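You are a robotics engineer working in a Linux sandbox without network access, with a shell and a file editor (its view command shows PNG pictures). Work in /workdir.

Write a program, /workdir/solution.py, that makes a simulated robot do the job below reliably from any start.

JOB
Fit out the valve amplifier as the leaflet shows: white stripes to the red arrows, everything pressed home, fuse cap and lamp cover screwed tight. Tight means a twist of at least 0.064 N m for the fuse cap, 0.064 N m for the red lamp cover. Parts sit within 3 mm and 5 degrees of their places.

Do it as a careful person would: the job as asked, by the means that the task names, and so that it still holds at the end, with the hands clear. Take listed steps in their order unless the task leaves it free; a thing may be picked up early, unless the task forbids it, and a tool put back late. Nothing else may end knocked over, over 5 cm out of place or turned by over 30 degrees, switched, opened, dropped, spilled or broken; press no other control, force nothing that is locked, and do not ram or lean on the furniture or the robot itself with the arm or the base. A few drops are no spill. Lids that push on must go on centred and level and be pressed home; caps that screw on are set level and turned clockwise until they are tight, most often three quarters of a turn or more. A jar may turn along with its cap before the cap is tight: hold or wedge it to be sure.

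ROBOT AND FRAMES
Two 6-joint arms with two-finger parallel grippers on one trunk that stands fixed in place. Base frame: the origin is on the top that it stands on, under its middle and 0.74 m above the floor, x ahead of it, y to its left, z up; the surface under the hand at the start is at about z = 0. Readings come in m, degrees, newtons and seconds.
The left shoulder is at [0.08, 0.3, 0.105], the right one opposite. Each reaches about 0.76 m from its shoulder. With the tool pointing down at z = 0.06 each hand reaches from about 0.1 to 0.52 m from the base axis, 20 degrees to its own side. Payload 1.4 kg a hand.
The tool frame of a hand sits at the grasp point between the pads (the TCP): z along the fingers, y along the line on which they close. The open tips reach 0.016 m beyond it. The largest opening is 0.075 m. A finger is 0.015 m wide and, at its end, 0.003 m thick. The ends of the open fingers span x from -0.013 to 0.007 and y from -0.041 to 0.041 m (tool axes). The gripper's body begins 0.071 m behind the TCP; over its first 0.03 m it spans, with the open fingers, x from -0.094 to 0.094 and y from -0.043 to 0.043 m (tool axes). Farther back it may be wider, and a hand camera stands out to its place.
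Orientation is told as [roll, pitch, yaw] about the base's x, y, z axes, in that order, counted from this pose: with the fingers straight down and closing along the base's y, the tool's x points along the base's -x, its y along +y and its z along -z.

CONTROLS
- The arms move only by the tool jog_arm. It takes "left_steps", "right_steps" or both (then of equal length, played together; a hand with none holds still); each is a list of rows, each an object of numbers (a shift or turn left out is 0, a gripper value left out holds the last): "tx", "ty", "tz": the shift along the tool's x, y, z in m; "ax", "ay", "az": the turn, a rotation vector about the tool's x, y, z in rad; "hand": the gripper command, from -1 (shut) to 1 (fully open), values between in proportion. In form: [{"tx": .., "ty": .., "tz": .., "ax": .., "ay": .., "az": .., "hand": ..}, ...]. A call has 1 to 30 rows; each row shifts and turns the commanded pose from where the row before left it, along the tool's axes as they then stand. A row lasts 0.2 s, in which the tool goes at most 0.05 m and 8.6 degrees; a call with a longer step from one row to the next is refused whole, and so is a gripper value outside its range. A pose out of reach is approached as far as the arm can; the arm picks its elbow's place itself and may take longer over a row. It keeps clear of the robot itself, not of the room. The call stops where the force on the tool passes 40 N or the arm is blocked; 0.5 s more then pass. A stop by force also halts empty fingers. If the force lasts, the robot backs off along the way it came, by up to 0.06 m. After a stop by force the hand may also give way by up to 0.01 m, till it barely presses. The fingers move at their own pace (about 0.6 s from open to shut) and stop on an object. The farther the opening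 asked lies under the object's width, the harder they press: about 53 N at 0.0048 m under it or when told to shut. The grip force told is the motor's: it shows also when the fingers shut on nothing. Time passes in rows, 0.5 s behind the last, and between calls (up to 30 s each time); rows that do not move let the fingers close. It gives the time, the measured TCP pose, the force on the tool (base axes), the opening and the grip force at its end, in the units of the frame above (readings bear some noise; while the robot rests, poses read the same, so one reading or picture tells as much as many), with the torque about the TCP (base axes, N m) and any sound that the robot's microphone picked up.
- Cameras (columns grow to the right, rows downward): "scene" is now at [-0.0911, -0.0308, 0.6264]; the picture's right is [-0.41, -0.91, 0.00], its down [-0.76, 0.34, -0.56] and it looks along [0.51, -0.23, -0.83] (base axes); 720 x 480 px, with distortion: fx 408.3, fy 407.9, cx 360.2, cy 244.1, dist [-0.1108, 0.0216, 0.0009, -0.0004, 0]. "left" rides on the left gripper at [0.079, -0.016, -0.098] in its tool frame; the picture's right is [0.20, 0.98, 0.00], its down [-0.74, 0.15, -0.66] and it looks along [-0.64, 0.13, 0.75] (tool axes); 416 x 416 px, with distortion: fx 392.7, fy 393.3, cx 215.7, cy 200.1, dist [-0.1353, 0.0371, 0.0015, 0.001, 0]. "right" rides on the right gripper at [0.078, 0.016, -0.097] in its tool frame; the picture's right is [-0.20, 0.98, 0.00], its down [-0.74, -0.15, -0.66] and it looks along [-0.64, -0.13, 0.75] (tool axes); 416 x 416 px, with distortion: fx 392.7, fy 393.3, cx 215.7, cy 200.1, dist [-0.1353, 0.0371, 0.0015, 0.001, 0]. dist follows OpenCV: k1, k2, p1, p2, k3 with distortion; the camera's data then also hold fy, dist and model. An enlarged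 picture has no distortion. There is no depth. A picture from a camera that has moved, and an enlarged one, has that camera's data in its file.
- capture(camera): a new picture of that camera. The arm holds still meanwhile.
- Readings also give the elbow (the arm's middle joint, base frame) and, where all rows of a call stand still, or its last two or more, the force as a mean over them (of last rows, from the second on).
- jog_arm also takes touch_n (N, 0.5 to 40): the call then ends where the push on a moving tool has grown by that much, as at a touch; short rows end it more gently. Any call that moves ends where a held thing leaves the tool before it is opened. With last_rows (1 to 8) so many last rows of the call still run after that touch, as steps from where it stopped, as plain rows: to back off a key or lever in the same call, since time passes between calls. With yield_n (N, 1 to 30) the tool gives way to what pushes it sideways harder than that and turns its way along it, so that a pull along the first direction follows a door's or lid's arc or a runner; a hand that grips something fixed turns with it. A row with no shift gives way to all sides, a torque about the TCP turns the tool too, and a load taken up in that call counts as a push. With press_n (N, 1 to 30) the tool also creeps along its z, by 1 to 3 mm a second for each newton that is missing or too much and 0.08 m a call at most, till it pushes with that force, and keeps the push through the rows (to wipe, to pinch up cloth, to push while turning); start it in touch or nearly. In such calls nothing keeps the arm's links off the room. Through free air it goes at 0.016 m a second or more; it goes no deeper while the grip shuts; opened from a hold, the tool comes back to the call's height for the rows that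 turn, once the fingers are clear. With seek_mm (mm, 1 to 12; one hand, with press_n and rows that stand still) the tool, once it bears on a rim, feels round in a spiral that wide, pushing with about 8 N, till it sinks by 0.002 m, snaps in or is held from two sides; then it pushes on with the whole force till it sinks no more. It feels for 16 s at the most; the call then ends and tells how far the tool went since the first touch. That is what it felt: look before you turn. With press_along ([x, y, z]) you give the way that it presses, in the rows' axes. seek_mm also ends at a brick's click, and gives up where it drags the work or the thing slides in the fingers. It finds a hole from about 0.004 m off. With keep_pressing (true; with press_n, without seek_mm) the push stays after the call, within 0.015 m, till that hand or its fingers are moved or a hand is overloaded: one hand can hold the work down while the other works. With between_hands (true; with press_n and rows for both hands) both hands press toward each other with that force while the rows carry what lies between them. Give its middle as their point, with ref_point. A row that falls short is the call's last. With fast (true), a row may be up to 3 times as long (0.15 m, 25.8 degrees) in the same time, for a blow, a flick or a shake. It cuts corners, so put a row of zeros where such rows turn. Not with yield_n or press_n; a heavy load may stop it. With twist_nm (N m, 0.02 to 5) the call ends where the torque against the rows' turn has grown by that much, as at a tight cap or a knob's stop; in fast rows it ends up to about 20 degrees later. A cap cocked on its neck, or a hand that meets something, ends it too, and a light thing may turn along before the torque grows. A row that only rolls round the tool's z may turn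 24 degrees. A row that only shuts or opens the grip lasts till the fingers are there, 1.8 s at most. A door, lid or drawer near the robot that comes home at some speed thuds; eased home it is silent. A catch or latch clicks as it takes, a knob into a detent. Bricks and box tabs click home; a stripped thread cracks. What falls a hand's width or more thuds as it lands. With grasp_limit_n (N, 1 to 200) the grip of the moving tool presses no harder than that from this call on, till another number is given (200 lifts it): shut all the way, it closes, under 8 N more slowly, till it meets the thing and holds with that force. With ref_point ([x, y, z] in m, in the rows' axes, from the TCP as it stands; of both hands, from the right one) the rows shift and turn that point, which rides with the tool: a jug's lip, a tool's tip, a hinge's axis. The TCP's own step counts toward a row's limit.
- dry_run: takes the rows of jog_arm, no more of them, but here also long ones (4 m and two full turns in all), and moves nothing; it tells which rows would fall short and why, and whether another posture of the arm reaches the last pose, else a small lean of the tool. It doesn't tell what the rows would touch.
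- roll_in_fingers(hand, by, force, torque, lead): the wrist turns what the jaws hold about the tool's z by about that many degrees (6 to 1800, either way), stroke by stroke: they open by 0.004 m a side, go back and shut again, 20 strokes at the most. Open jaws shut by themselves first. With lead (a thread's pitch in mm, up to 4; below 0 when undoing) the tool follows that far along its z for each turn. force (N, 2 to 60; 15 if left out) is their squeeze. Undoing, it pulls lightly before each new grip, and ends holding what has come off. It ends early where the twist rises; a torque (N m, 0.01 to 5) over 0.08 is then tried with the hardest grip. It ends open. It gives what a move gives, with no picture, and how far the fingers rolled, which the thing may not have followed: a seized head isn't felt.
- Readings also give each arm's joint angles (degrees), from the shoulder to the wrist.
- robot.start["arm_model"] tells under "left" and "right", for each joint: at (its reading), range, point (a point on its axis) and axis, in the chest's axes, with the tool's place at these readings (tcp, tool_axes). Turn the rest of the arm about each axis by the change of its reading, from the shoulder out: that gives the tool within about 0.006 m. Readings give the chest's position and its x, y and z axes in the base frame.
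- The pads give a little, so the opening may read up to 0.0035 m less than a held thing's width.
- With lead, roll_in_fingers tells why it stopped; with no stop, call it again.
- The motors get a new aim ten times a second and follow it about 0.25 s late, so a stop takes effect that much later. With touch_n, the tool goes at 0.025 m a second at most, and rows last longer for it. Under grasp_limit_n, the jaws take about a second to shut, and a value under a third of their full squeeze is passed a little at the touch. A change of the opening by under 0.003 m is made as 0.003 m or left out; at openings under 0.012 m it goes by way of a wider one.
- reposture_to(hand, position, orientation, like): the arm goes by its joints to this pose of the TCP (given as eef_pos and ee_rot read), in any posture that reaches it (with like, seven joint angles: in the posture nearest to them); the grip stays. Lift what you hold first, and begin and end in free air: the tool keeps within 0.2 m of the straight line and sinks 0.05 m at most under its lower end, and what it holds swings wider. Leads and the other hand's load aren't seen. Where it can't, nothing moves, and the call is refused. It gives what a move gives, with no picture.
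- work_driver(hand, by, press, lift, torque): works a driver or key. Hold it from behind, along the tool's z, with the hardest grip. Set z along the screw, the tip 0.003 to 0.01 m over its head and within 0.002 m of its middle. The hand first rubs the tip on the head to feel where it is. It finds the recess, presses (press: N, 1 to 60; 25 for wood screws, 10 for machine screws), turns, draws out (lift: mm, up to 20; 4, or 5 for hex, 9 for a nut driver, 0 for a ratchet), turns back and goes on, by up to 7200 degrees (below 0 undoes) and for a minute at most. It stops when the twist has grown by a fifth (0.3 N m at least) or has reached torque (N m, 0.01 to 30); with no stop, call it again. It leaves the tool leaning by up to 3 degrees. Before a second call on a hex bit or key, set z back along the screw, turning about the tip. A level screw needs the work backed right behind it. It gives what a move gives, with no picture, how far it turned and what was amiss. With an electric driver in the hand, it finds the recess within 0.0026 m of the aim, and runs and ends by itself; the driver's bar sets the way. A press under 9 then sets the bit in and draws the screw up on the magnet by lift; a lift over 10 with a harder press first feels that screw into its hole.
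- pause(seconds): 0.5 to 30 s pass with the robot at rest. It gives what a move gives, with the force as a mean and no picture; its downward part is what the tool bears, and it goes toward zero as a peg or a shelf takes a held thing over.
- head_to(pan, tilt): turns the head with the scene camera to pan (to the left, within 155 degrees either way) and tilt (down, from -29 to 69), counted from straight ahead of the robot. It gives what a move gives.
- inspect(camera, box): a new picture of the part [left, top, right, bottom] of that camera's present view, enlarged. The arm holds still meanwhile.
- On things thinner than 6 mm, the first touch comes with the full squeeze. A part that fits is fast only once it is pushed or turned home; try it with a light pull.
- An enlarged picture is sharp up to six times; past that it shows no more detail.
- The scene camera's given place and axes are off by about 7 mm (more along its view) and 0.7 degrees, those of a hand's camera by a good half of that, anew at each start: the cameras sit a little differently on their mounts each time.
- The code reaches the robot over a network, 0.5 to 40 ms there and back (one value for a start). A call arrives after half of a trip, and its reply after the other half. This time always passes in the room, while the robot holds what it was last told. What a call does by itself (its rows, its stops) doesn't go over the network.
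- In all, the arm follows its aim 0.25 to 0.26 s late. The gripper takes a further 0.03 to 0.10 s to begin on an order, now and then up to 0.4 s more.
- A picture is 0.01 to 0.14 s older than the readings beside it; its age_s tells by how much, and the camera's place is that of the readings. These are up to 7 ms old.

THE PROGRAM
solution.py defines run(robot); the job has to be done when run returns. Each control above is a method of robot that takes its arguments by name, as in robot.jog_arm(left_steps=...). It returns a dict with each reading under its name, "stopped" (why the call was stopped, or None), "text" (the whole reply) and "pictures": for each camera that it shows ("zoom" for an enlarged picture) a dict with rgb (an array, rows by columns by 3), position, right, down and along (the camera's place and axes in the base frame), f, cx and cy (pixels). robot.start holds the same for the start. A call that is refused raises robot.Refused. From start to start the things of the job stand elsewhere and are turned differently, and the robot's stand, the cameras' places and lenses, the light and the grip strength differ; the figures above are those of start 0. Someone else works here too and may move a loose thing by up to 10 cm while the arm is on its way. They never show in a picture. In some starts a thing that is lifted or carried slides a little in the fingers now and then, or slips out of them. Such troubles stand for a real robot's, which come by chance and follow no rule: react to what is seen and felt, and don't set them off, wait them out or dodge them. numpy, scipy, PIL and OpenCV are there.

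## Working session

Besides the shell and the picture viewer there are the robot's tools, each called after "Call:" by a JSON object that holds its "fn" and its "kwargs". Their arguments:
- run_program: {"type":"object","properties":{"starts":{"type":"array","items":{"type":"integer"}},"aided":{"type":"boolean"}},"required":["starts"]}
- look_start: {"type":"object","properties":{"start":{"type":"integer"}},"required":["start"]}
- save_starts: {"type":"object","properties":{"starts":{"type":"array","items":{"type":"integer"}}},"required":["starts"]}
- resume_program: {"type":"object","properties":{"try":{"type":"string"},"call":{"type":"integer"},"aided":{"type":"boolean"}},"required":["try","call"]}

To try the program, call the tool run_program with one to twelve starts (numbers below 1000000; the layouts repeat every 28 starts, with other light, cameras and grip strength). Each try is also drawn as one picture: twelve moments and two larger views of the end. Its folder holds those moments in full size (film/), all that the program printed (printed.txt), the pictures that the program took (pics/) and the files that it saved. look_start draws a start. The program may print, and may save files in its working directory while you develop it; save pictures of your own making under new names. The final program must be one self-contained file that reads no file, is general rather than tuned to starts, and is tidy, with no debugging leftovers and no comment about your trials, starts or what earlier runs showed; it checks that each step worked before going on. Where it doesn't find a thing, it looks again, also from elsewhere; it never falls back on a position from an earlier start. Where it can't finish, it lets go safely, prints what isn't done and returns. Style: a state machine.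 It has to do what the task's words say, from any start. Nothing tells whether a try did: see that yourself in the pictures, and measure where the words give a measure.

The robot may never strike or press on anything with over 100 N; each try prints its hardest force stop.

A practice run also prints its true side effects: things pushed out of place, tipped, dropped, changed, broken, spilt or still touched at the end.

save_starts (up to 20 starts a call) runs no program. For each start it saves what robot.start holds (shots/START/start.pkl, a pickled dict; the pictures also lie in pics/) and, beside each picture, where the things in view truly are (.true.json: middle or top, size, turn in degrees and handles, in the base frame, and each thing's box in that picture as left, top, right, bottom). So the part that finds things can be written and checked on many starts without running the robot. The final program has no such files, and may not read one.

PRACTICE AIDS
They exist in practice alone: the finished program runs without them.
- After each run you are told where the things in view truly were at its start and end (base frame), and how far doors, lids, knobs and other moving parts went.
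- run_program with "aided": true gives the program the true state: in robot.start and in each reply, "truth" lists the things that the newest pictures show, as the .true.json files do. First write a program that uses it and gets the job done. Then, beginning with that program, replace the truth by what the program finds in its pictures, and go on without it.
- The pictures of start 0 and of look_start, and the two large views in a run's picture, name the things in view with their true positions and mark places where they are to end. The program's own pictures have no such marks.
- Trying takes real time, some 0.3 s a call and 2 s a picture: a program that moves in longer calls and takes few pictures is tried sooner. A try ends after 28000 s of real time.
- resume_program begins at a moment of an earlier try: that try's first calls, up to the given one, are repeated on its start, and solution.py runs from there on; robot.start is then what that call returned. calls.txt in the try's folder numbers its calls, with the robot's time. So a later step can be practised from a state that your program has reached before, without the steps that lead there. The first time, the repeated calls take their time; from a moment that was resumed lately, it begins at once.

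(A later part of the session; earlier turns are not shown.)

Call:
{"fn": "run_program", "kwargs": {"starts": [46,37,56,57,58,60,62,63,64,66], "aided": true}}

```text
start 46: the program ran to its end; ended at 1972 s after 1392 calls; force stops 0; side effects: none; picture: runs/042_start46/film.png
truly, at the start (base frame, m): white fuse middle [0.231, -0.524, 0.024], turned -92.0 degrees; tall valve middle [0.478, -0.088, 0.015], turned 139.0 degrees; tall valve middle [0.489, -0.195, 0.015], turned -31.0 degrees; rectifier valve middle [0.127, -0.012, 0.017], turned 65.0 degrees; blue capacitor middle [0.163, -0.163, 0.017], turned -151.0 degrees; blue capacitor middle [0.282, 0.109, 0.017], turned -140.0 degrees; short valve middle [0.19, -0.348, 0.014], turned -94.0 degrees; short valve middle [0.267, 0.041, 0.046], turned -90.0 degrees; short valve middle [0.193, 0.103, 0.014], turned -113.0 degrees; valve shield middle [0.154, -0.429, 0.018], turned -64.0 degrees; valve shield middle [0.5, -0.741, 0.018], turned -74.0 degrees; valve shield middle [0.348, -0.547, 0.026], turned 177.0 degrees; fuse cap middle [0.517, -0.53, 0.009], turned -34.0 degrees; red lamp cover middle [0.32, -0.654, 0.008], turned -75.0 degrees; cream knob middle [0.602, -0.54, 0.009], turned -127.0 degrees; cream knob middle [0.464, -0.584, 0.01], turned 73.0 degrees
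truly, at the end (base frame, m): tall valve middle [0.403, -0.182, 0.095], turned -91.0 degrees; tall valve middle [0.403, -0.244, 0.095], turned -90.0 degrees; rectifier valve middle [0.403, -0.31, 0.1], turned -89.0 degrees; blue capacitor middle [0.339, -0.34, 0.086], turned -90.0 degrees; blue capacitor middle [0.339, -0.402, 0.086], turned -90.0 degrees; short valve middle [0.339, -0.266, 0.083], turned -91.0 degrees; short valve middle [0.339, -0.142, 0.083], turned -91.0 degrees; short valve middle [0.339, -0.204, 0.083], turned -91.0 degrees; valve shield middle [0.339, -0.142, 0.09], turned -173.0 degrees; valve shield middle [0.339, -0.266, 0.09], turned -33.0 degrees; valve shield middle [0.339, -0.204, 0.09], turned 154.0 degrees; fuse cap middle [0.277, -0.364, 0.084], turned -64.0 degrees; red lamp cover middle [0.277, -0.426, 0.076], turned -136.0 degrees; cream knob middle [0.277, -0.128, 0.068], turned -97.0 degrees; cream knob middle [0.277, -0.232, 0.068], turned -100.0 degrees; cream knob middle [0.277, -0.284, 0.068], turned 143.0 degrees
carry: there is no place for the short valve as it was held
grasp: the fingers did not close on the cream knob
approach: no cream knob shows where it was expected

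start 37: the program ran to its end; ended at 1003 s after 675 calls; force stops 0; side effects: none; picture: runs/042_start37/film.png
truly, at the start (base frame, m): pilot bulb middle [0.204, -0.451, 0.013], turned -40.0 degrees; tall valve middle [0.157, 0.105, 0.015], turned -64.0 degrees; tall valve middle [0.215, -0.051, 0.015], turned -37.0 degrees; rectifier valve middle [0.391, 0.141, 0.063], turned -90.0 degrees; blue capacitor middle [0.502, 0.074, 0.017], turned 174.0 degrees; blue capacitor middle [0.47, 0.202, 0.017], turned -90.0 degrees; short valve middle [0.216, -0.116, 0.014], turned -12.0 degrees; short valve middle [0.088, -0.063, 0.014], turned 120.0 degrees; short valve middle [0.553, 0.141, 0.014], turned 88.0 degrees; valve shield middle [0.375, -0.453, 0.026], turned -65.0 degrees; valve shield middle [0.255, -0.612, 0.018], turned 108.0 degrees; valve shield middle [0.613, -0.49, 0.018], turned 109.0 degrees; fuse cap middle [0.191, -0.267, 0.009], turned 89.0 degrees; red lamp cover middle [0.22, -0.193, 0.009], turned 111.0 degrees; cream knob middle [0.145, -0.216, 0.009], turned -39.0 degrees; cream knob middle [0.471, -0.592, 0.009], turned -14.0 degrees
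truly, at the end (base frame, m): pilot bulb middle [0.204, -0.451, 0.013], turned -40.0 degrees; tall valve middle [0.403, -0.082, 0.095], turned -91.0 degrees; tall valve middle [0.403, -0.144, 0.095], turned -91.0 degrees; rectifier valve middle [0.403, -0.21, 0.1], turned -90.0 degrees; blue capacitor middle [0.37, 0.03, 0.016], turned 90.0 degrees; blue capacitor middle [0.339, -0.24, 0.086], turned -89.0 degrees; short valve middle [0.216, -0.116, 0.014], turned -12.0 degrees; short valve middle [0.088, -0.063, 0.014], turned 120.0 degrees; short valve middle [0.553, 0.141, 0.014], turned 88.0 degrees; valve shield middle [0.375, -0.453, 0.026], turned -65.0 degrees; valve shield middle [0.255, -0.612, 0.018], turned 108.0 degrees; valve shield middle [0.613, -0.49, 0.018], turned 109.0 degrees; fuse cap middle [0.191, -0.267, 0.009], turned 89.0 degrees; red lamp cover middle [0.22, -0.193, 0.009], turned 111.0 degrees; cream knob middle [0.145, -0.216, 0.009], turned -39.0 degrees; cream knob middle [0.471, -0.592, 0.009], turned -14.0 degrees
approach: there is no hold on the blue capacitor
approach: there is no hold on the blue capacitor
grasp: what the fingers hold does not look like the blue capacitor
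grasp: what the fingers hold does not look like the blue capacitor
carry: the left arm has stopped: stopped in row 5 (left hand): the held thing left the tool; the commanded pose is now the measured one
Not done: step 3, a blue capacitor.
Not done: step 4, a short valve.
Not done: step 4, a short valve.
Not done: step 4, a short valve.
Not done: step 5, a valve shield.
Not done: step 5, a valve shield.
Not done: step 5, a valve shield.
Not done: step 6, a white fuse.
Not done: step 6, a pilot bulb.
Not done: step 7, a fuse cap.
Not done: step 7, a red lamp cover.
Not done: step 8, a cream knob.
Not done: step 8, a cream knob.
Not done: step 8, a cream knob.
Not done: step 8, a cream knob.

start 56: the program ran to its end; ended at 1838 s after 1313 calls; force stops 0; side effects: none; picture: runs/042_start56/film.png
truly, at the start (base frame, m): white fuse middle [0.283, -0.529, 0.024], turned -86.0 degrees; pilot bulb middle [0.181, -0.356, 0.013], turned -17.0 degrees; tall valve middle [0.213, -0.066, 0.015], turned 26.0 degrees; tall valve middle [0.15, 0.044, 0.015], turned -47.0 degrees; rectifier valve middle [0.391, 0.041, 0.063], turned -90.0 degrees; blue capacitor middle [0.541, 0.01, 0.017], turned -58.0 degrees; blue capacitor middle [0.465, -0.098, 0.016], turned -145.0 degrees; short valve middle [0.126, -0.209, 0.014], turned -171.0 degrees; short valve middle [0.487, -0.154, 0.014], turned -94.0 degrees; short valve middle [0.475, -0.213, 0.014], turned 36.0 degrees; valve shield middle [0.474, -0.571, 0.025], turned -74.0 degrees; valve shield middle [0.344, -0.703, 0.018], turned -149.0 degrees; valve shield middle [0.166, -0.663, 0.018], turned 175.0 degrees; fuse cap middle [0.609, -0.657, 0.009], turned 76.0 degrees; cream knob middle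 [0.433, -0.689, 0.009], turned 165.0 degrees; cream knob middle [0.19, -0.559, 0.009], turned -74.0 degrees
truly, at the end (base frame, m): pilot bulb middle [0.277, -0.426, 0.07], turned -121.0 degrees; tall valve middle [0.403, -0.244, 0.095], turned -90.0 degrees; tall valve middle [0.403, -0.182, 0.095], turned -91.0 degrees; rectifier valve middle [0.403, -0.31, 0.1], turned -90.0 degrees; blue capacitor middle [0.339, -0.34, 0.086], turned -90.0 degrees; blue capacitor middle [0.339, -0.402, 0.086], turned -90.0 degrees; short valve middle [0.339, -0.266, 0.083], turned -90.0 degrees; short valve middle [0.339, -0.204, 0.083], turned -90.0 degrees; short valve middle [0.339, -0.142, 0.083], turned -92.0 degrees; valve shield middle [0.339, -0.204, 0.09], turned -75.0 degrees; valve shield middle [0.339, -0.266, 0.09], turned -131.0 degrees; valve shield middle [0.339, -0.142, 0.09], turned 110.0 degrees; fuse cap middle [0.277, -0.364, 0.084], turned 77.0 degrees; cream knob middle [0.433, -0.689, 0.009], turned 165.0 degrees; cream knob middle [0.104, -0.464, 0.009], turned -35.0 degrees; cream knob middle [0.19, -0.559, 0.009], turned -74.0 degrees
approach: no valve shield shows where it was expected
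approach: the red lamp cover does not show from above the hold
approach: the red lamp cover does not show from above the hold
approach: the red lamp cover does not show from above the hold
approach: the red lamp cover does not show from above the hold
approach: the red lamp cover does not show from above the hold
Not done: step 7, a red lamp cover.
Not done: step 8, a cream knob.
Not done: step 8, a cream knob.
Not done: step 8, a cream knob.
Not done: step 8, a cream knob.

start 57: the program ran to its end; ended at 2014 s after 1430 calls; force stops 0; side effects: none; picture: runs/042_start57/film.png
truly, at the start (base frame, m): white fuse middle [0.268, -0.538, 0.024], turned -90.0 degrees; tall valve middle [0.533, 0.03, 0.015], turned -57.0 degrees; tall valve middle [0.157, 0.087, 0.015], turned -118.0 degrees; rectifier valve middle [0.512, -0.041, 0.018], turned -169.0 degrees; blue capacitor middle [0.347, 0.122, 0.017], turned 86.0 degrees; blue capacitor middle [0.483, -0.178, 0.017], turned -32.0 degrees; short valve middle [0.171, -0.176, 0.014], turned 6.0 degrees; short valve middle [0.122, -0.045, 0.014], turned 176.0 degrees; short valve middle [0.055, -0.114, 0.014], turned -87.0 degrees; valve shield middle [0.58, -0.596, 0.017], turned -179.0 degrees; valve shield middle [0.419, -0.601, 0.026], turned -160.0 degrees; valve shield middle [0.484, -0.266, 0.018], turned 77.0 degrees; fuse cap middle [0.606, -0.634, 0.009], turned 49.0 degrees; red lamp cover middle [0.325, -0.543, 0.016], turned 108.0 degrees; cream knob middle [0.144, -0.321, 0.009], turned 171.0 degrees; cream knob middle [0.329, -0.702, 0.009], turned 132.0 degrees
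truly, at the end (base frame, m): tall valve middle [0.403, -0.244, 0.095], turned -90.0 degrees; tall valve middle [0.403, -0.182, 0.095], turned -91.0 degrees; rectifier valve middle [0.403, -0.31, 0.1], turned -91.0 degrees; blue capacitor middle [0.339, -0.402, 0.086], turned -91.0 degrees; blue capacitor middle [0.339, -0.34, 0.086], turned -90.0 degrees; short valve middle [0.339, -0.142, 0.083], turned -88.0 degrees; short valve middle [0.339, -0.204, 0.083], turned -90.0 degrees; valve shield middle [0.339, -0.266, 0.09], turned 171.0 degrees; valve shield middle [0.339, -0.204, 0.09], turned 117.0 degrees; valve shield middle [0.339, -0.142, 0.09], turned -147.0 degrees; fuse cap middle [0.277, -0.364, 0.084], turned 44.0 degrees; red lamp cover middle [0.277, -0.426, 0.076], turned 155.0 degrees; cream knob middle [0.277, -0.284, 0.068], turned -7.0 degrees; cream knob middle [0.277, -0.232, 0.068], turned -167.0 degrees; cream knob middle [0.277, -0.128, 0.068], turned -154.0 degrees; cream knob middle [0.277, -0.18, 0.068], turned -95.0 degrees
set_down: the valve shield sits too differently in the fingers
carry: the right arm has stopped: stopped in row 5 (right hand): the held thing left the tool; the commanded pose is now the measured one
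grasp: what the fingers hold does not look like the blue capacitor
recover: the left arm has stopped: stopped in row 1 (left hand): the held thing left the tool; the commanded pose is now the measured one
approach: no hold on the blue capacitor stays good
approach: no fuse cap shows where it was expected

start 58: the program ran to its end; ended at 2110 s after 1560 calls; force stops 0; side effects: none; picture: runs/042_start58/film.png
truly, at the start (base frame, m): pilot bulb middle [0.397, -0.225, 0.021], turned 85.0 degrees; tall valve middle [0.161, 0.404, 0.015], turned 171.0 degrees; tall valve middle [0.391, 0.329, 0.058], turned -90.0 degrees; rectifier valve middle [0.204, 0.466, 0.017], turned 93.0 degrees; blue capacitor middle [0.514, 0.323, 0.017], turned -17.0 degrees; blue capacitor middle [0.47, 0.249, 0.017], turned 152.0 degrees; short valve middle [0.206, 0.201, 0.014], turned -166.0 degrees; short valve middle [0.136, 0.022, 0.014], turned 166.0 degrees; short valve middle [0.573, 0.398, 0.014], turned 95.0 degrees; valve shield middle [0.549, -0.231, 0.018], turned -41.0 degrees; valve shield middle [0.472, -0.112, 0.018], turned -27.0 degrees; valve shield middle [0.049, -0.149, 0.018], turned 138.0 degrees; fuse cap middle [0.145, -0.227, 0.009], turned 176.0 degrees; red lamp cover middle [0.281, -0.217, 0.016], turned 15.0 degrees; cream knob middle [0.439, -0.354, 0.009], turned -171.0 degrees; cream knob middle [0.176, -0.145, 0.009], turned 11.0 degrees
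truly, at the end (base frame, m): tall valve middle [0.403, 0.106, 0.095], turned -89.0 degrees; tall valve middle [0.403, 0.168, 0.095], turned -90.0 degrees; rectifier valve middle [0.403, 0.04, 0.1], turned -89.0 degrees; blue capacitor middle [0.339, -0.052, 0.086], turned -89.0 degrees; blue capacitor middle [0.339, 0.01, 0.086], turned -89.0 degrees; short valve middle [0.339, 0.208, 0.083], turned -90.0 degrees; short valve middle [0.339, 0.146, 0.083], turned -89.0 degrees; short valve middle [0.339, 0.084, 0.083], turned -90.0 degrees; valve shield middle [0.339, 0.208, 0.09], turned 162.0 degrees; valve shield middle [0.339, 0.146, 0.09], turned 150.0 degrees; valve shield middle [0.339, 0.084, 0.09], turned -12.0 degrees; fuse cap middle [0.277, -0.014, 0.084], turned -19.0 degrees; red lamp cover middle [0.277, -0.076, 0.076], turned 125.0 degrees; cream knob middle [0.277, 0.118, 0.068], turned -53.0 degrees; cream knob middle [0.277, 0.222, 0.068], turned -98.0 degrees; cream knob middle [0.277, 0.17, 0.068], turned 97.0 degrees
set_down: a pose is out of the left arm's reach
insert: the cream knob does not go in
insert: the cream knob does not go in
insert: the cream knob does not go in
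insert: the cream knob does not go in

start 60: the program ran to its end; ended at 280 s after 231 calls; force stops 0; side effects: none; picture: runs/042_start60/film.png
truly, at the start (base frame, m): white fuse middle [0.268, -0.338, 0.024], turned -90.0 degrees; tall valve middle [0.242, 0.317, 0.015], turned 75.0 degrees; tall valve middle [0.391, 0.179, 0.058], turned -90.0 degrees; rectifier valve middle [0.152, -0.003, 0.017], turned 77.0 degrees; blue capacitor middle [0.542, 0.299, 0.017], turned 40.0 degrees; blue capacitor middle [0.484, 0.081, 0.016], turned -121.0 degrees; short valve middle [0.157, 0.156, 0.014], turned -141.0 degrees; short valve middle [0.477, 0.036, 0.014], turned -117.0 degrees; short valve middle [0.568, 0.19, 0.014], turned 21.0 degrees; valve shield middle [0.217, -0.225, 0.018], turned -174.0 degrees; valve shield middle [0.443, -0.517, 0.018], turned -42.0 degrees; valve shield middle [0.551, -0.402, 0.018], turned 106.0 degrees; red lamp cover middle [0.341, -0.298, 0.013], turned 91.0 degrees; cream knob middle [0.369, -0.507, 0.009], turned 46.0 degrees; cream knob middle [0.137, -0.215, 0.009], turned 85.0 degrees; cream knob middle [0.485, -0.282, 0.009], turned 18.0 degrees
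truly, at the end (base frame, m): pilot bulb middle [0.473, -0.148, 0.013], turned -53.0 degrees; tall valve middle [0.241, 0.317, 0.015], turned 74.0 degrees; tall valve middle [0.403, 0.018, 0.095], turned -91.0 degrees; rectifier valve middle [0.152, -0.003, 0.017], turned 77.0 degrees; blue capacitor middle [0.542, 0.299, 0.017], turned 40.0 degrees; blue capacitor middle [0.277, 0.379, 0.017], turned -120.0 degrees; short valve middle [0.157, 0.156, 0.014], turned -141.0 degrees; short valve middle [0.172, -0.122, 0.014], turned -153.0 degrees; short valve middle [0.568, 0.19, 0.014], turned 21.0 degrees; valve shield middle [0.217, -0.225, 0.018], turned -174.0 degrees; valve shield middle [0.443, -0.517, 0.018], turned -42.0 degrees; valve shield middle [0.551, -0.402, 0.018], turned 106.0 degrees; red lamp cover middle [0.341, -0.298, 0.013], turned 91.0 degrees; cream knob middle [0.369, -0.507, 0.009], turned 46.0 degrees; cream knob middle [0.137, -0.215, 0.009], turned 85.0 degrees; cream knob middle [0.182, -0.514, 0.009], turned 118.0 degrees
approach: no hold on the tall valve stays good
grasp: reposture_to was refused: it found no way there; nothing moved
recover: a pose is out of the left arm's reach
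recover: reposture_to was refused: it found no way there; nothing moved
recover: reposture_to was refused: it found no way there; nothing moved
recover: reposture_to was refused: it found no way there; nothing moved
recover: reposture_to was refused: it found no way there; nothing moved
recover: reposture_to was refused: it found no way there; nothing moved
recover: reposture_to was refused: it found no way there; nothing moved
recover: reposture_to was refused: it found no way there; nothing moved
recover: reposture_to was refused: it found no way there; nothing moved
recover: reposture_to was refused: it found no way there; nothing moved
recover: reposture_to was refused: it found no way there; nothing moved
recover: reposture_to was refused: it found no way there; nothing moved
recover: reposture_to was refused: it found no way there; nothing moved
recover: reposture_to was refused: it found no way there; nothing moved
recover: reposture_to was refused: it found no way there; nothing moved
recover: reposture_to was refused: it found no way there; nothing moved
recover: reposture_to was refused: it found no way there; nothing moved
recover: reposture_to was refused: it found no way there; nothing moved
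recover: reposture_to was refused: it found no way there; nothing moved
recover: reposture_to was refused: it found no way there; nothing moved
recover: reposture_to was refused: it found no way there; nothing moved
recover: reposture_to was refused: it found no way there; nothing moved
recover: reposture_to was refused: it found no way there; nothing moved
Not done: step 2, a tall valve.
Not done: step 2, a rectifier valve.
Not done: step 3, a blue capacitor.
Not done: step 3, a blue capacitor.
Not done: step 4, a short valve.
Not done: step 4, a short valve.
Not done: step 4, a short valve.
Not done: step 5, a valve shield.
Not done: step 5, a valve shield.
Not done: step 5, a valve shield.
Not done: step 6, a white fuse.
Not done: step 6, a pilot bulb.
Not done: step 7, a fuse cap.
Not done: step 7, a red lamp cover.
Not done: step 8, a cream knob.
Not done: step 8, a cream knob.
Not done: step 8, a cream knob.
Not done: step 8, a cream knob.

start 62: the program ran to its end; ended at 2148 s after 1518 calls; force stops 0; side effects: none; picture: runs/042_start62/film.png
truly, at the start (base frame, m): white fuse middle [0.268, -0.538, 0.024], turned -90.0 degrees; pilot bulb middle [0.434, -0.58, 0.021], turned -157.0 degrees; tall valve middle [0.161, -0.134, 0.015], turned -167.0 degrees; tall valve middle [0.385, -0.032, 0.058], turned -91.0 degrees; rectifier valve middle [0.386, 0.03, 0.063], turned -91.0 degrees; blue capacitor middle [0.483, -0.253, 0.017], turned -47.0 degrees; blue capacitor middle [0.13, -0.017, 0.017], turned -107.0 degrees; short valve middle [0.551, 0.014, 0.014], turned -53.0 degrees; short valve middle [0.134, -0.232, 0.014], turned -10.0 degrees; short valve middle [0.211, -0.229, 0.014], turned 105.0 degrees; valve shield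 middle [0.395, -0.675, 0.021], turned -139.0 degrees; valve shield middle [0.157, -0.481, 0.018], turned 146.0 degrees; valve shield middle [0.536, -0.576, 0.018], turned -63.0 degrees; fuse cap middle [0.483, -0.529, 0.017], turned 174.0 degrees; red lamp cover middle [0.338, -0.494, 0.008], turned 65.0 degrees; cream knob middle [0.388, -0.565, 0.017], turned -76.0 degrees
truly, at the end (base frame, m): tall valve middle [0.403, -0.244, 0.095], turned -90.0 degrees; tall valve middle [0.403, -0.182, 0.095], turned -91.0 degrees; rectifier valve middle [0.403, -0.31, 0.1], turned -91.0 degrees; blue capacitor middle [0.339, -0.34, 0.086], turned -90.0 degrees; blue capacitor middle [0.339, -0.402, 0.086], turned -89.0 degrees; short valve middle [0.339, -0.142, 0.083], turned -89.0 degrees; short valve middle [0.339, -0.204, 0.083], turned -90.0 degrees; valve shield middle [0.339, -0.204, 0.09], turned 45.0 degrees; valve shield middle [0.339, -0.142, 0.09], turned -136.0 degrees; valve shield middle [0.339, -0.266, 0.09], turned -15.0 degrees; fuse cap middle [0.277, -0.364, 0.084], turned 129.0 degrees; red lamp cover middle [0.277, -0.426, 0.076], turned -166.0 degrees; cream knob middle [0.277, -0.18, 0.068], turned -1.0 degrees; cream knob middle [0.277, -0.128, 0.068], turned 91.0 degrees; cream knob middle [0.277, -0.232, 0.068], turned 28.0 degrees; cream knob middle [0.277, -0.284, 0.068], turned -113.0 degrees
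approach: no short valve shows where it was expected
approach: no hold on the short valve stays good

start 63: the program ran to its end; ended at 1663 s after 1183 calls; force stops 0; side effects: none; picture: runs/042_start63/film.png
truly, at the start (base frame, m): white fuse middle [0.268, -0.538, 0.024], turned -90.0 degrees; pilot bulb middle [0.273, -0.69, 0.013], turned 91.0 degrees; tall valve middle [0.329, 0.041, 0.058], turned -90.0 degrees; tall valve middle [0.179, -0.14, 0.015], turned -85.0 degrees; rectifier valve middle [0.391, 0.041, 0.063], turned -90.0 degrees; blue capacitor middle [0.485, -0.263, 0.017], turned -18.0 degrees; blue capacitor middle [0.593, 0.037, 0.017], turned 170.0 degrees; short valve middle [0.169, -0.384, 0.014], turned -121.0 degrees; short valve middle [0.1, -0.017, 0.014], turned -105.0 degrees; short valve middle [0.157, 0.112, 0.014], turned -153.0 degrees; valve shield middle [0.634, -0.62, 0.018], turned -87.0 degrees; valve shield middle [0.482, -0.7, 0.018], turned 22.0 degrees; valve shield middle [0.132, -0.484, 0.018], turned -10.0 degrees; red lamp cover middle [0.436, -0.531, 0.017], turned 97.0 degrees; cream knob middle [0.487, -0.376, 0.009], turned 0.0 degrees; cream knob middle [0.172, -0.686, 0.009], turned 101.0 degrees
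truly, at the end (base frame, m): pilot bulb middle [0.277, -0.426, 0.07], turned 147.0 degrees; tall valve middle [0.403, -0.182, 0.095], turned -90.0 degrees; tall valve middle [0.403, -0.244, 0.095], turned -91.0 degrees; rectifier valve middle [0.403, -0.31, 0.1], turned -90.0 degrees; blue capacitor middle [0.339, -0.402, 0.086], turned -89.0 degrees; blue capacitor middle [0.339, -0.34, 0.086], turned -89.0 degrees; short valve middle [0.339, -0.266, 0.083], turned -89.0 degrees; short valve middle [0.339, -0.204, 0.083], turned -89.0 degrees; short valve middle [0.339, -0.142, 0.083], turned -92.0 degrees; valve shield middle [0.339, -0.204, 0.09], turned -47.0 degrees; valve shield middle [0.339, -0.266, 0.09], turned -58.0 degrees; valve shield middle [0.339, -0.142, 0.09], turned -60.0 degrees; fuse cap middle [0.277, -0.364, 0.084], turned 86.0 degrees; red lamp cover middle [0.277, -0.426, 0.076], turned 171.0 degrees; cream knob middle [0.277, -0.128, 0.068], turned -77.0 degrees; cream knob middle [0.277, -0.284, 0.068], turned -36.0 degrees
approach: no valve shield shows where it was expected

start 64: the program ran to its end; ended at 2052 s after 1505 calls; force stops 0; side effects: none; picture: runs/042_start64/film.png
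truly, at the start (base frame, m): white fuse middle [0.268, -0.238, 0.024], turned -90.0 degrees; pilot bulb middle [0.083, -0.062, 0.013], turned -139.0 degrees; tall valve middle [0.125, 0.168, 0.015], turned 83.0 degrees; tall valve middle [0.149, 0.279, 0.015], turned -173.0 degrees; rectifier valve middle [0.632, 0.317, 0.017], turned -150.0 degrees; blue capacitor middle [0.53, 0.303, 0.017], turned 2.0 degrees; short valve middle [0.135, 0.072, 0.014], turned -31.0 degrees; short valve middle [0.207, 0.035, 0.014], turned -65.0 degrees; short valve middle [0.335, 0.295, 0.046], turned -91.0 degrees; valve shield middle [0.469, -0.326, 0.025], turned -47.0 degrees; valve shield middle [0.316, -0.245, 0.026], turned -144.0 degrees; valve shield middle [0.614, -0.277, 0.018], turned 136.0 degrees; fuse cap middle [0.125, -0.181, 0.009], turned -10.0 degrees; red lamp cover middle [0.285, -0.383, 0.009], turned -55.0 degrees; cream knob middle [0.152, -0.282, 0.009], turned 39.0 degrees; cream knob middle [0.229, -0.403, 0.009], turned 152.0 degrees
truly, at the end (base frame, m): tall valve middle [0.403, 0.118, 0.095], turned -89.0 degrees; tall valve middle [0.403, 0.056, 0.095], turned -89.0 degrees; rectifier valve middle [0.403, -0.01, 0.1], turned -91.0 degrees; blue capacitor middle [0.339, -0.102, 0.086], turned -90.0 degrees; blue capacitor middle [0.339, -0.04, 0.086], turned -89.0 degrees; short valve middle [0.339, 0.034, 0.083], turned -90.0 degrees; short valve middle [0.339, 0.096, 0.083], turned -88.0 degrees; short valve middle [0.339, 0.158, 0.083], turned -88.0 degrees; valve shield middle [0.339, 0.034, 0.09], turned 119.0 degrees; valve shield middle [0.339, 0.158, 0.09], turned 42.0 degrees; valve shield middle [0.339, 0.096, 0.09], turned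 34.0 degrees; fuse cap middle [0.277, -0.064, 0.084], turned -10.0 degrees; red lamp cover middle [0.277, -0.126, 0.076], turned 97.0 degrees; cream knob middle [0.277, 0.016, 0.068], turned 128.0 degrees; cream knob middle [0.277, 0.12, 0.068], turned -43.0 degrees; cream knob middle [0.277, 0.172, 0.068], turned -128.0 degrees
grasp: the fingers did not close on the rectifier valve
approach: no rectifier valve shows where it was expected
grasp: the left arm has stopped: stopped in row 3 (left hand): the held thing left the tool; the commanded pose is now the measured one
grasp: the fingers did not close on the rectifier valve
set_down: the left arm has stopped: stopped in row 2 (left hand): the held thing left the tool; the commanded pose is now the measured one
approach: no rectifier valve shows where it was expected
approach: no rectifier valve shows where it was expected
set_down: a pose is out of the left arm's reach
insert: the cream knob does not go in

start 66: the program ran to its end; ended at 1712 s after 1196 calls; force stops 0; side effects: none; picture: runs/042_start66/film.png
truly, at the start (base frame, m): white fuse middle [0.268, -0.438, 0.024], turned -90.0 degrees; pilot bulb middle [0.205, -0.373, 0.013], turned 98.0 degrees; tall valve middle [0.158, 0.014, 0.015], turned -9.0 degrees; tall valve middle [0.48, 0.018, 0.016], turned 146.0 degrees; rectifier valve middle [0.607, 0.117, 0.017], turned 91.0 degrees; blue capacitor middle [0.484, -0.101, 0.017], turned 179.0 degrees; blue capacitor middle [0.591, 0.197, 0.017], turned 160.0 degrees; short valve middle [0.199, -0.179, 0.014], turned 154.0 degrees; short valve middle [0.092, -0.114, 0.014], turned 87.0 degrees; short valve middle [0.163, 0.133, 0.014], turned -72.0 degrees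; valve shield middle [0.159, -0.49, 0.018], turned 165.0 degrees; valve shield middle [0.479, -0.25, 0.018], turned -119.0 degrees; valve shield middle [0.419, -0.511, 0.026], turned -63.0 degrees; fuse cap middle [0.55, -0.443, 0.009], turned -65.0 degrees; red lamp cover middle [0.177, -0.3, 0.009], turned 88.0 degrees; cream knob middle [0.596, -0.49, 0.009], turned -113.0 degrees
truly, at the end (base frame, m): tall valve middle [0.403, -0.144, 0.095], turned -90.0 degrees; tall valve middle [0.403, -0.082, 0.095], turned -91.0 degrees; rectifier valve middle [0.403, -0.21, 0.1], turned -90.0 degrees; blue capacitor middle [0.339, -0.302, 0.086], turned -90.0 degrees; blue capacitor middle [0.339, -0.24, 0.086], turned -92.0 degrees; short valve middle [0.339, -0.166, 0.083], turned -91.0 degrees; short valve middle [0.339, -0.104, 0.083], turned -91.0 degrees; short valve middle [0.339, -0.042, 0.083], turned -91.0 degrees; valve shield middle [0.339, -0.104, 0.09], turned 168.0 degrees; valve shield middle [0.339, -0.042, 0.09], turned 179.0 degrees; valve shield middle [0.339, -0.166, 0.09], turned -109.0 degrees; fuse cap middle [0.277, -0.264, 0.084], turned -20.0 degrees; red lamp cover middle [0.277, -0.326, 0.076], turned -80.0 degrees; cream knob middle [0.277, -0.184, 0.068], turned -67.0 degrees; cream knob middle [0.277, -0.132, 0.068], turned -71.0 degrees; cream knob middle [0.277, -0.08, 0.068], turned 172.0 degrees
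approach: the blue capacitor does not show from above the hold
approach: no blue capacitor shows where it was expected
approach: no free route
```

```bash
cd /workdir; awk '{if($2>m)m=$2}END{print "max mem",m}' /tmp/w/mon.txt; grep END runs/042_start*/log.txt; grep -v -E "search|hover miss|twist" runs/042_start60/log.txt | sed -n '/=== tall valve/,$p' | tail -n +20 | head -70 | cut -c1-330
```

```text
max mem 2823
runs/042_start37/log.txt:1003 END real 1428 cpu 252 rss 329
runs/042_start46/log.txt:1972 END real 2596 cpu 355 rss 328
runs/042_start56/log.txt:1838 END real 2313 cpu 324 rss 342
runs/042_start57/log.txt:2014 END real 2667 cpu 334 rss 329
runs/042_start58/log.txt:2110 END real 2940 cpu 304 rss 323
runs/042_start60/log.txt: 280 END real 492 cpu 81 rss 332
runs/042_start62/log.txt:2148 END real 2776 cpu 368 rss 375
runs/042_start63/log.txt:1663 END real 2251 cpu 320 rss 383
runs/042_start64/log.txt:2052 END real 2773 cpu 316 rss 332
runs/042_start66/log.txt:1712 END real 2216 cpu 271 rss 371
 210 confirm cpu 0.4 
 210 choose cpu 0.6 === tall valve at [-98.9 393.7  16.3] stands 0 may_seat 1 cost 4.3 left
 214    check #14 q 0.41 moved [-0.1  2.   1.3] stripe 0 or 1 
 218    check #15 q 0.41 moved [ 0.3  0.1 -1. ] stripe 0 or 1 
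 220    check #16 q 0.41 moved [ 0.8 -0.2  0.2] stripe 0 or 1 
 223    check #17 q 0.42 moved [-0.9  1.3 -2.8] stripe 0 or 1 
 225    check #18 q 0.51 moved [ 1.2 -0.8  2. ] stripe 0 or 1 
 225    level 0.4 -> [-0.  -0.  -0.2]
 227    check #19 q 0.41 moved [-0.7 -0.1 -1.6] stripe 0 or 1 
 229    check #20 q 0.44 moved [0.7 0.4 0.6] stripe 0 or 1 
 229    level -0.5 -> [0.  0.  0.2]
 229 TROUBLE in approach : no hold on the tall valve stays good
 229 recover cpu 0.0 
 229 choose cpu 0.6 === tall valve at [-97.4 396.2  15.7] stands 0 may_seat 1 cost 4.7 left
 232    check #21 q 0.48 moved [-0.  -0.9 -0.4] stripe 0 or 1 
 235    check #22 q 0.40 moved [-1.5  0.5 -0.6] stripe 0 or 1 
 238    check #23 q 0.46 moved [ 1.  -0.2  2.7] stripe 0 or 1 
 238    level 0.8 -> [ 0.   0.  -0.3]
 238 approach cpu 2.0 
 241    take w 29.8 miss [-0.   0.   0.3] F [0.2 0.2 0.9] toolz [ 48.8 -13.  -86.3] lean 120
 242    ! jog_arm left hand out of reach, approached as far as the arm can: row 2 (row 2: the arm would meet the robot's body; short by 0.004 m and 0.0 degrees)
 242      rows [[-8, -27, 148, 32, 79, -19]]
 242 TROUBLE in grasp : reposture_to was refused: it found no way there; nothing moved
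 246    ! jog_arm left hand out of reach, approached as far as the arm can: row 2 (row 2: the arm would meet the robot's body; short by 0.012 m and 0.0 degrees)
 246      rows [[-7, -27, 148, 32, 79, -20]]
 247 TROUBLE in recover : a pose is out of the left arm's reach
 248    ! jog_arm left hand out of reach, approached as far as the arm can: row 1 (row 1: the arm would meet the robot's body; short by 0.009 m and 0.0 degrees)
 248      rows [[-7, -29, 146, 35, 79, -20]]
 248 TROUBLE in recover : reposture_to was refused: it found no way there; nothing moved
 249    ! jog_arm left hand out of reach, approached as far as the arm can: row 1 (row 1: the arm would meet the robot's body; short by 0.011 m and 0.0 degrees)
 249      rows [[-7, -29, 146, 35, 79, -20]]
 249 TROUBLE in recover : reposture_to was refused: it found no way there; nothing moved
 251    ! jog_arm left hand out of reach, approached as far as the arm can: row 1 (row 1: the arm would meet the robot's body; short by 0.012 m and 0.0 degrees)
 251      rows [[-7, -29, 145, 35, 79, -20]]
 251 TROUBLE in recover : reposture_to was refused: it found no way there; nothing moved
 252    ! jog_arm left hand out of reach, approached as far as the arm can: row 1 (row 1: the arm would meet the robot's body; short by 0.012 m and 0.0 degrees)
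 252      rows [[-7, -29, 145, 35, 79, -20]]
 252 TROUBLE in recover : reposture_to was refused: it found no way there; nothing moved
 254    ! jog_arm left hand out of reach, approached as far as the arm can: row 1 (row 1: the arm would meet the robot's body; short by 0.012 m and 0.0 degrees)
 254      rows [[-7, -29, 145, 35, 79, -20]]
 254 TROUBLE in recover : reposture_to was refused: it found no way there; nothing moved
 255    ! jog_arm left hand out of reach, approached as far as the arm can: row 1 (row 1: the arm would meet the robot's body; short by 0.012 m and 0.0 degrees)
 255      rows [[-7, -29, 145, 35, 79, -20]]
 255 TROUBLE in recover : reposture_to was refused: it found no way there; nothing moved
 257    ! jog_arm left hand out of reach, approached as far as the arm can: row 1 (row 1: the arm would meet the robot's body; short by 0.011 m and 0.0 degrees)
 257      rows [[-7, -29, 145, 35, 79, -20]]
 257 TROUBLE in recover : reposture_to was refused: it found no way there; nothing moved
 258    ! jog_arm left hand out of reach, approached as far as the arm can: row 1 (row 1: the arm would meet the robot's body; short by 0.012 m and 0.0 degrees)
 258      rows [[-7, -29, 145, 35, 79, -20]]
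 258 TROUBLE in recover : reposture_to was refused: it found no way there; nothing moved
 259    ! jog_arm left hand out of reach, approached as far as the arm can: row 1 (row 1: the arm would meet the robot's body; short by 0.011 m and 0.0 degrees)
 259      rows [[-7, -29, 145, 35, 79, -20]]
 259 TROUBLE in recover : reposture_to was refused: it found no way there; nothing moved
 261    ! jog_arm left hand out of reach, approached as far as the arm can: row 1 (row 1: the arm would meet the robot's body; short by 0.012 m and 0.0 degrees)
 261      rows [[-7, -29, 145, 35, 79, -20]]
 261 TROUBLE in recover : reposture_to was refused: it found no way there; nothing moved
 262    ! jog_arm left hand out of reach, approached as far as the arm can: row 1 (row 1: the arm would meet the robot's body; short by 0.012 m and 0.0 degrees)
 262      rows [[-7, -29, 145, 35, 79, -20]]
 262 TROUBLE in recover : reposture_to was refused: it found no way there; nothing moved
 264    ! jog_arm left hand out of reach, approached as far as the arm can: row 1 (row 1: the arm would meet the robot's body; short by 0.012 m and 0.0 degrees)
 264      rows [[-7, -29, 145, 35, 79, -20]]
 264 TROUBLE in recover : reposture_to was refused: it found no way there; nothing moved
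 265    ! jog_arm left hand out of reach, approached as far as the arm can: row 1 (row 1: the arm would meet the robot's body; short by 0.012 m and 0.0 degrees)
 265      rows [[-7, -29, 145, 35, 79, -20]]
 265 TROUBLE in recover : reposture_to was refused: it found no way there; nothing moved
 266    ! jog_arm left hand out of reach, approached as far as the arm can: row 1 (row 1: the arm would meet the robot's body; short by 0.012 m and 0.0 degrees)
 266      rows [[-7, -29, 145, 35, 79, -20]]
 266 TROUBLE in recover : reposture_to was refused: it found no way there; nothing moved
 268    ! jog_arm left hand out of reach, approached as far as the arm can: row 1 (row 1: the arm would meet the robot's body; short by 0.012 m and 0.0 degrees)
 268      rows [[-7, -29, 145, 35, 79, -20]]
```

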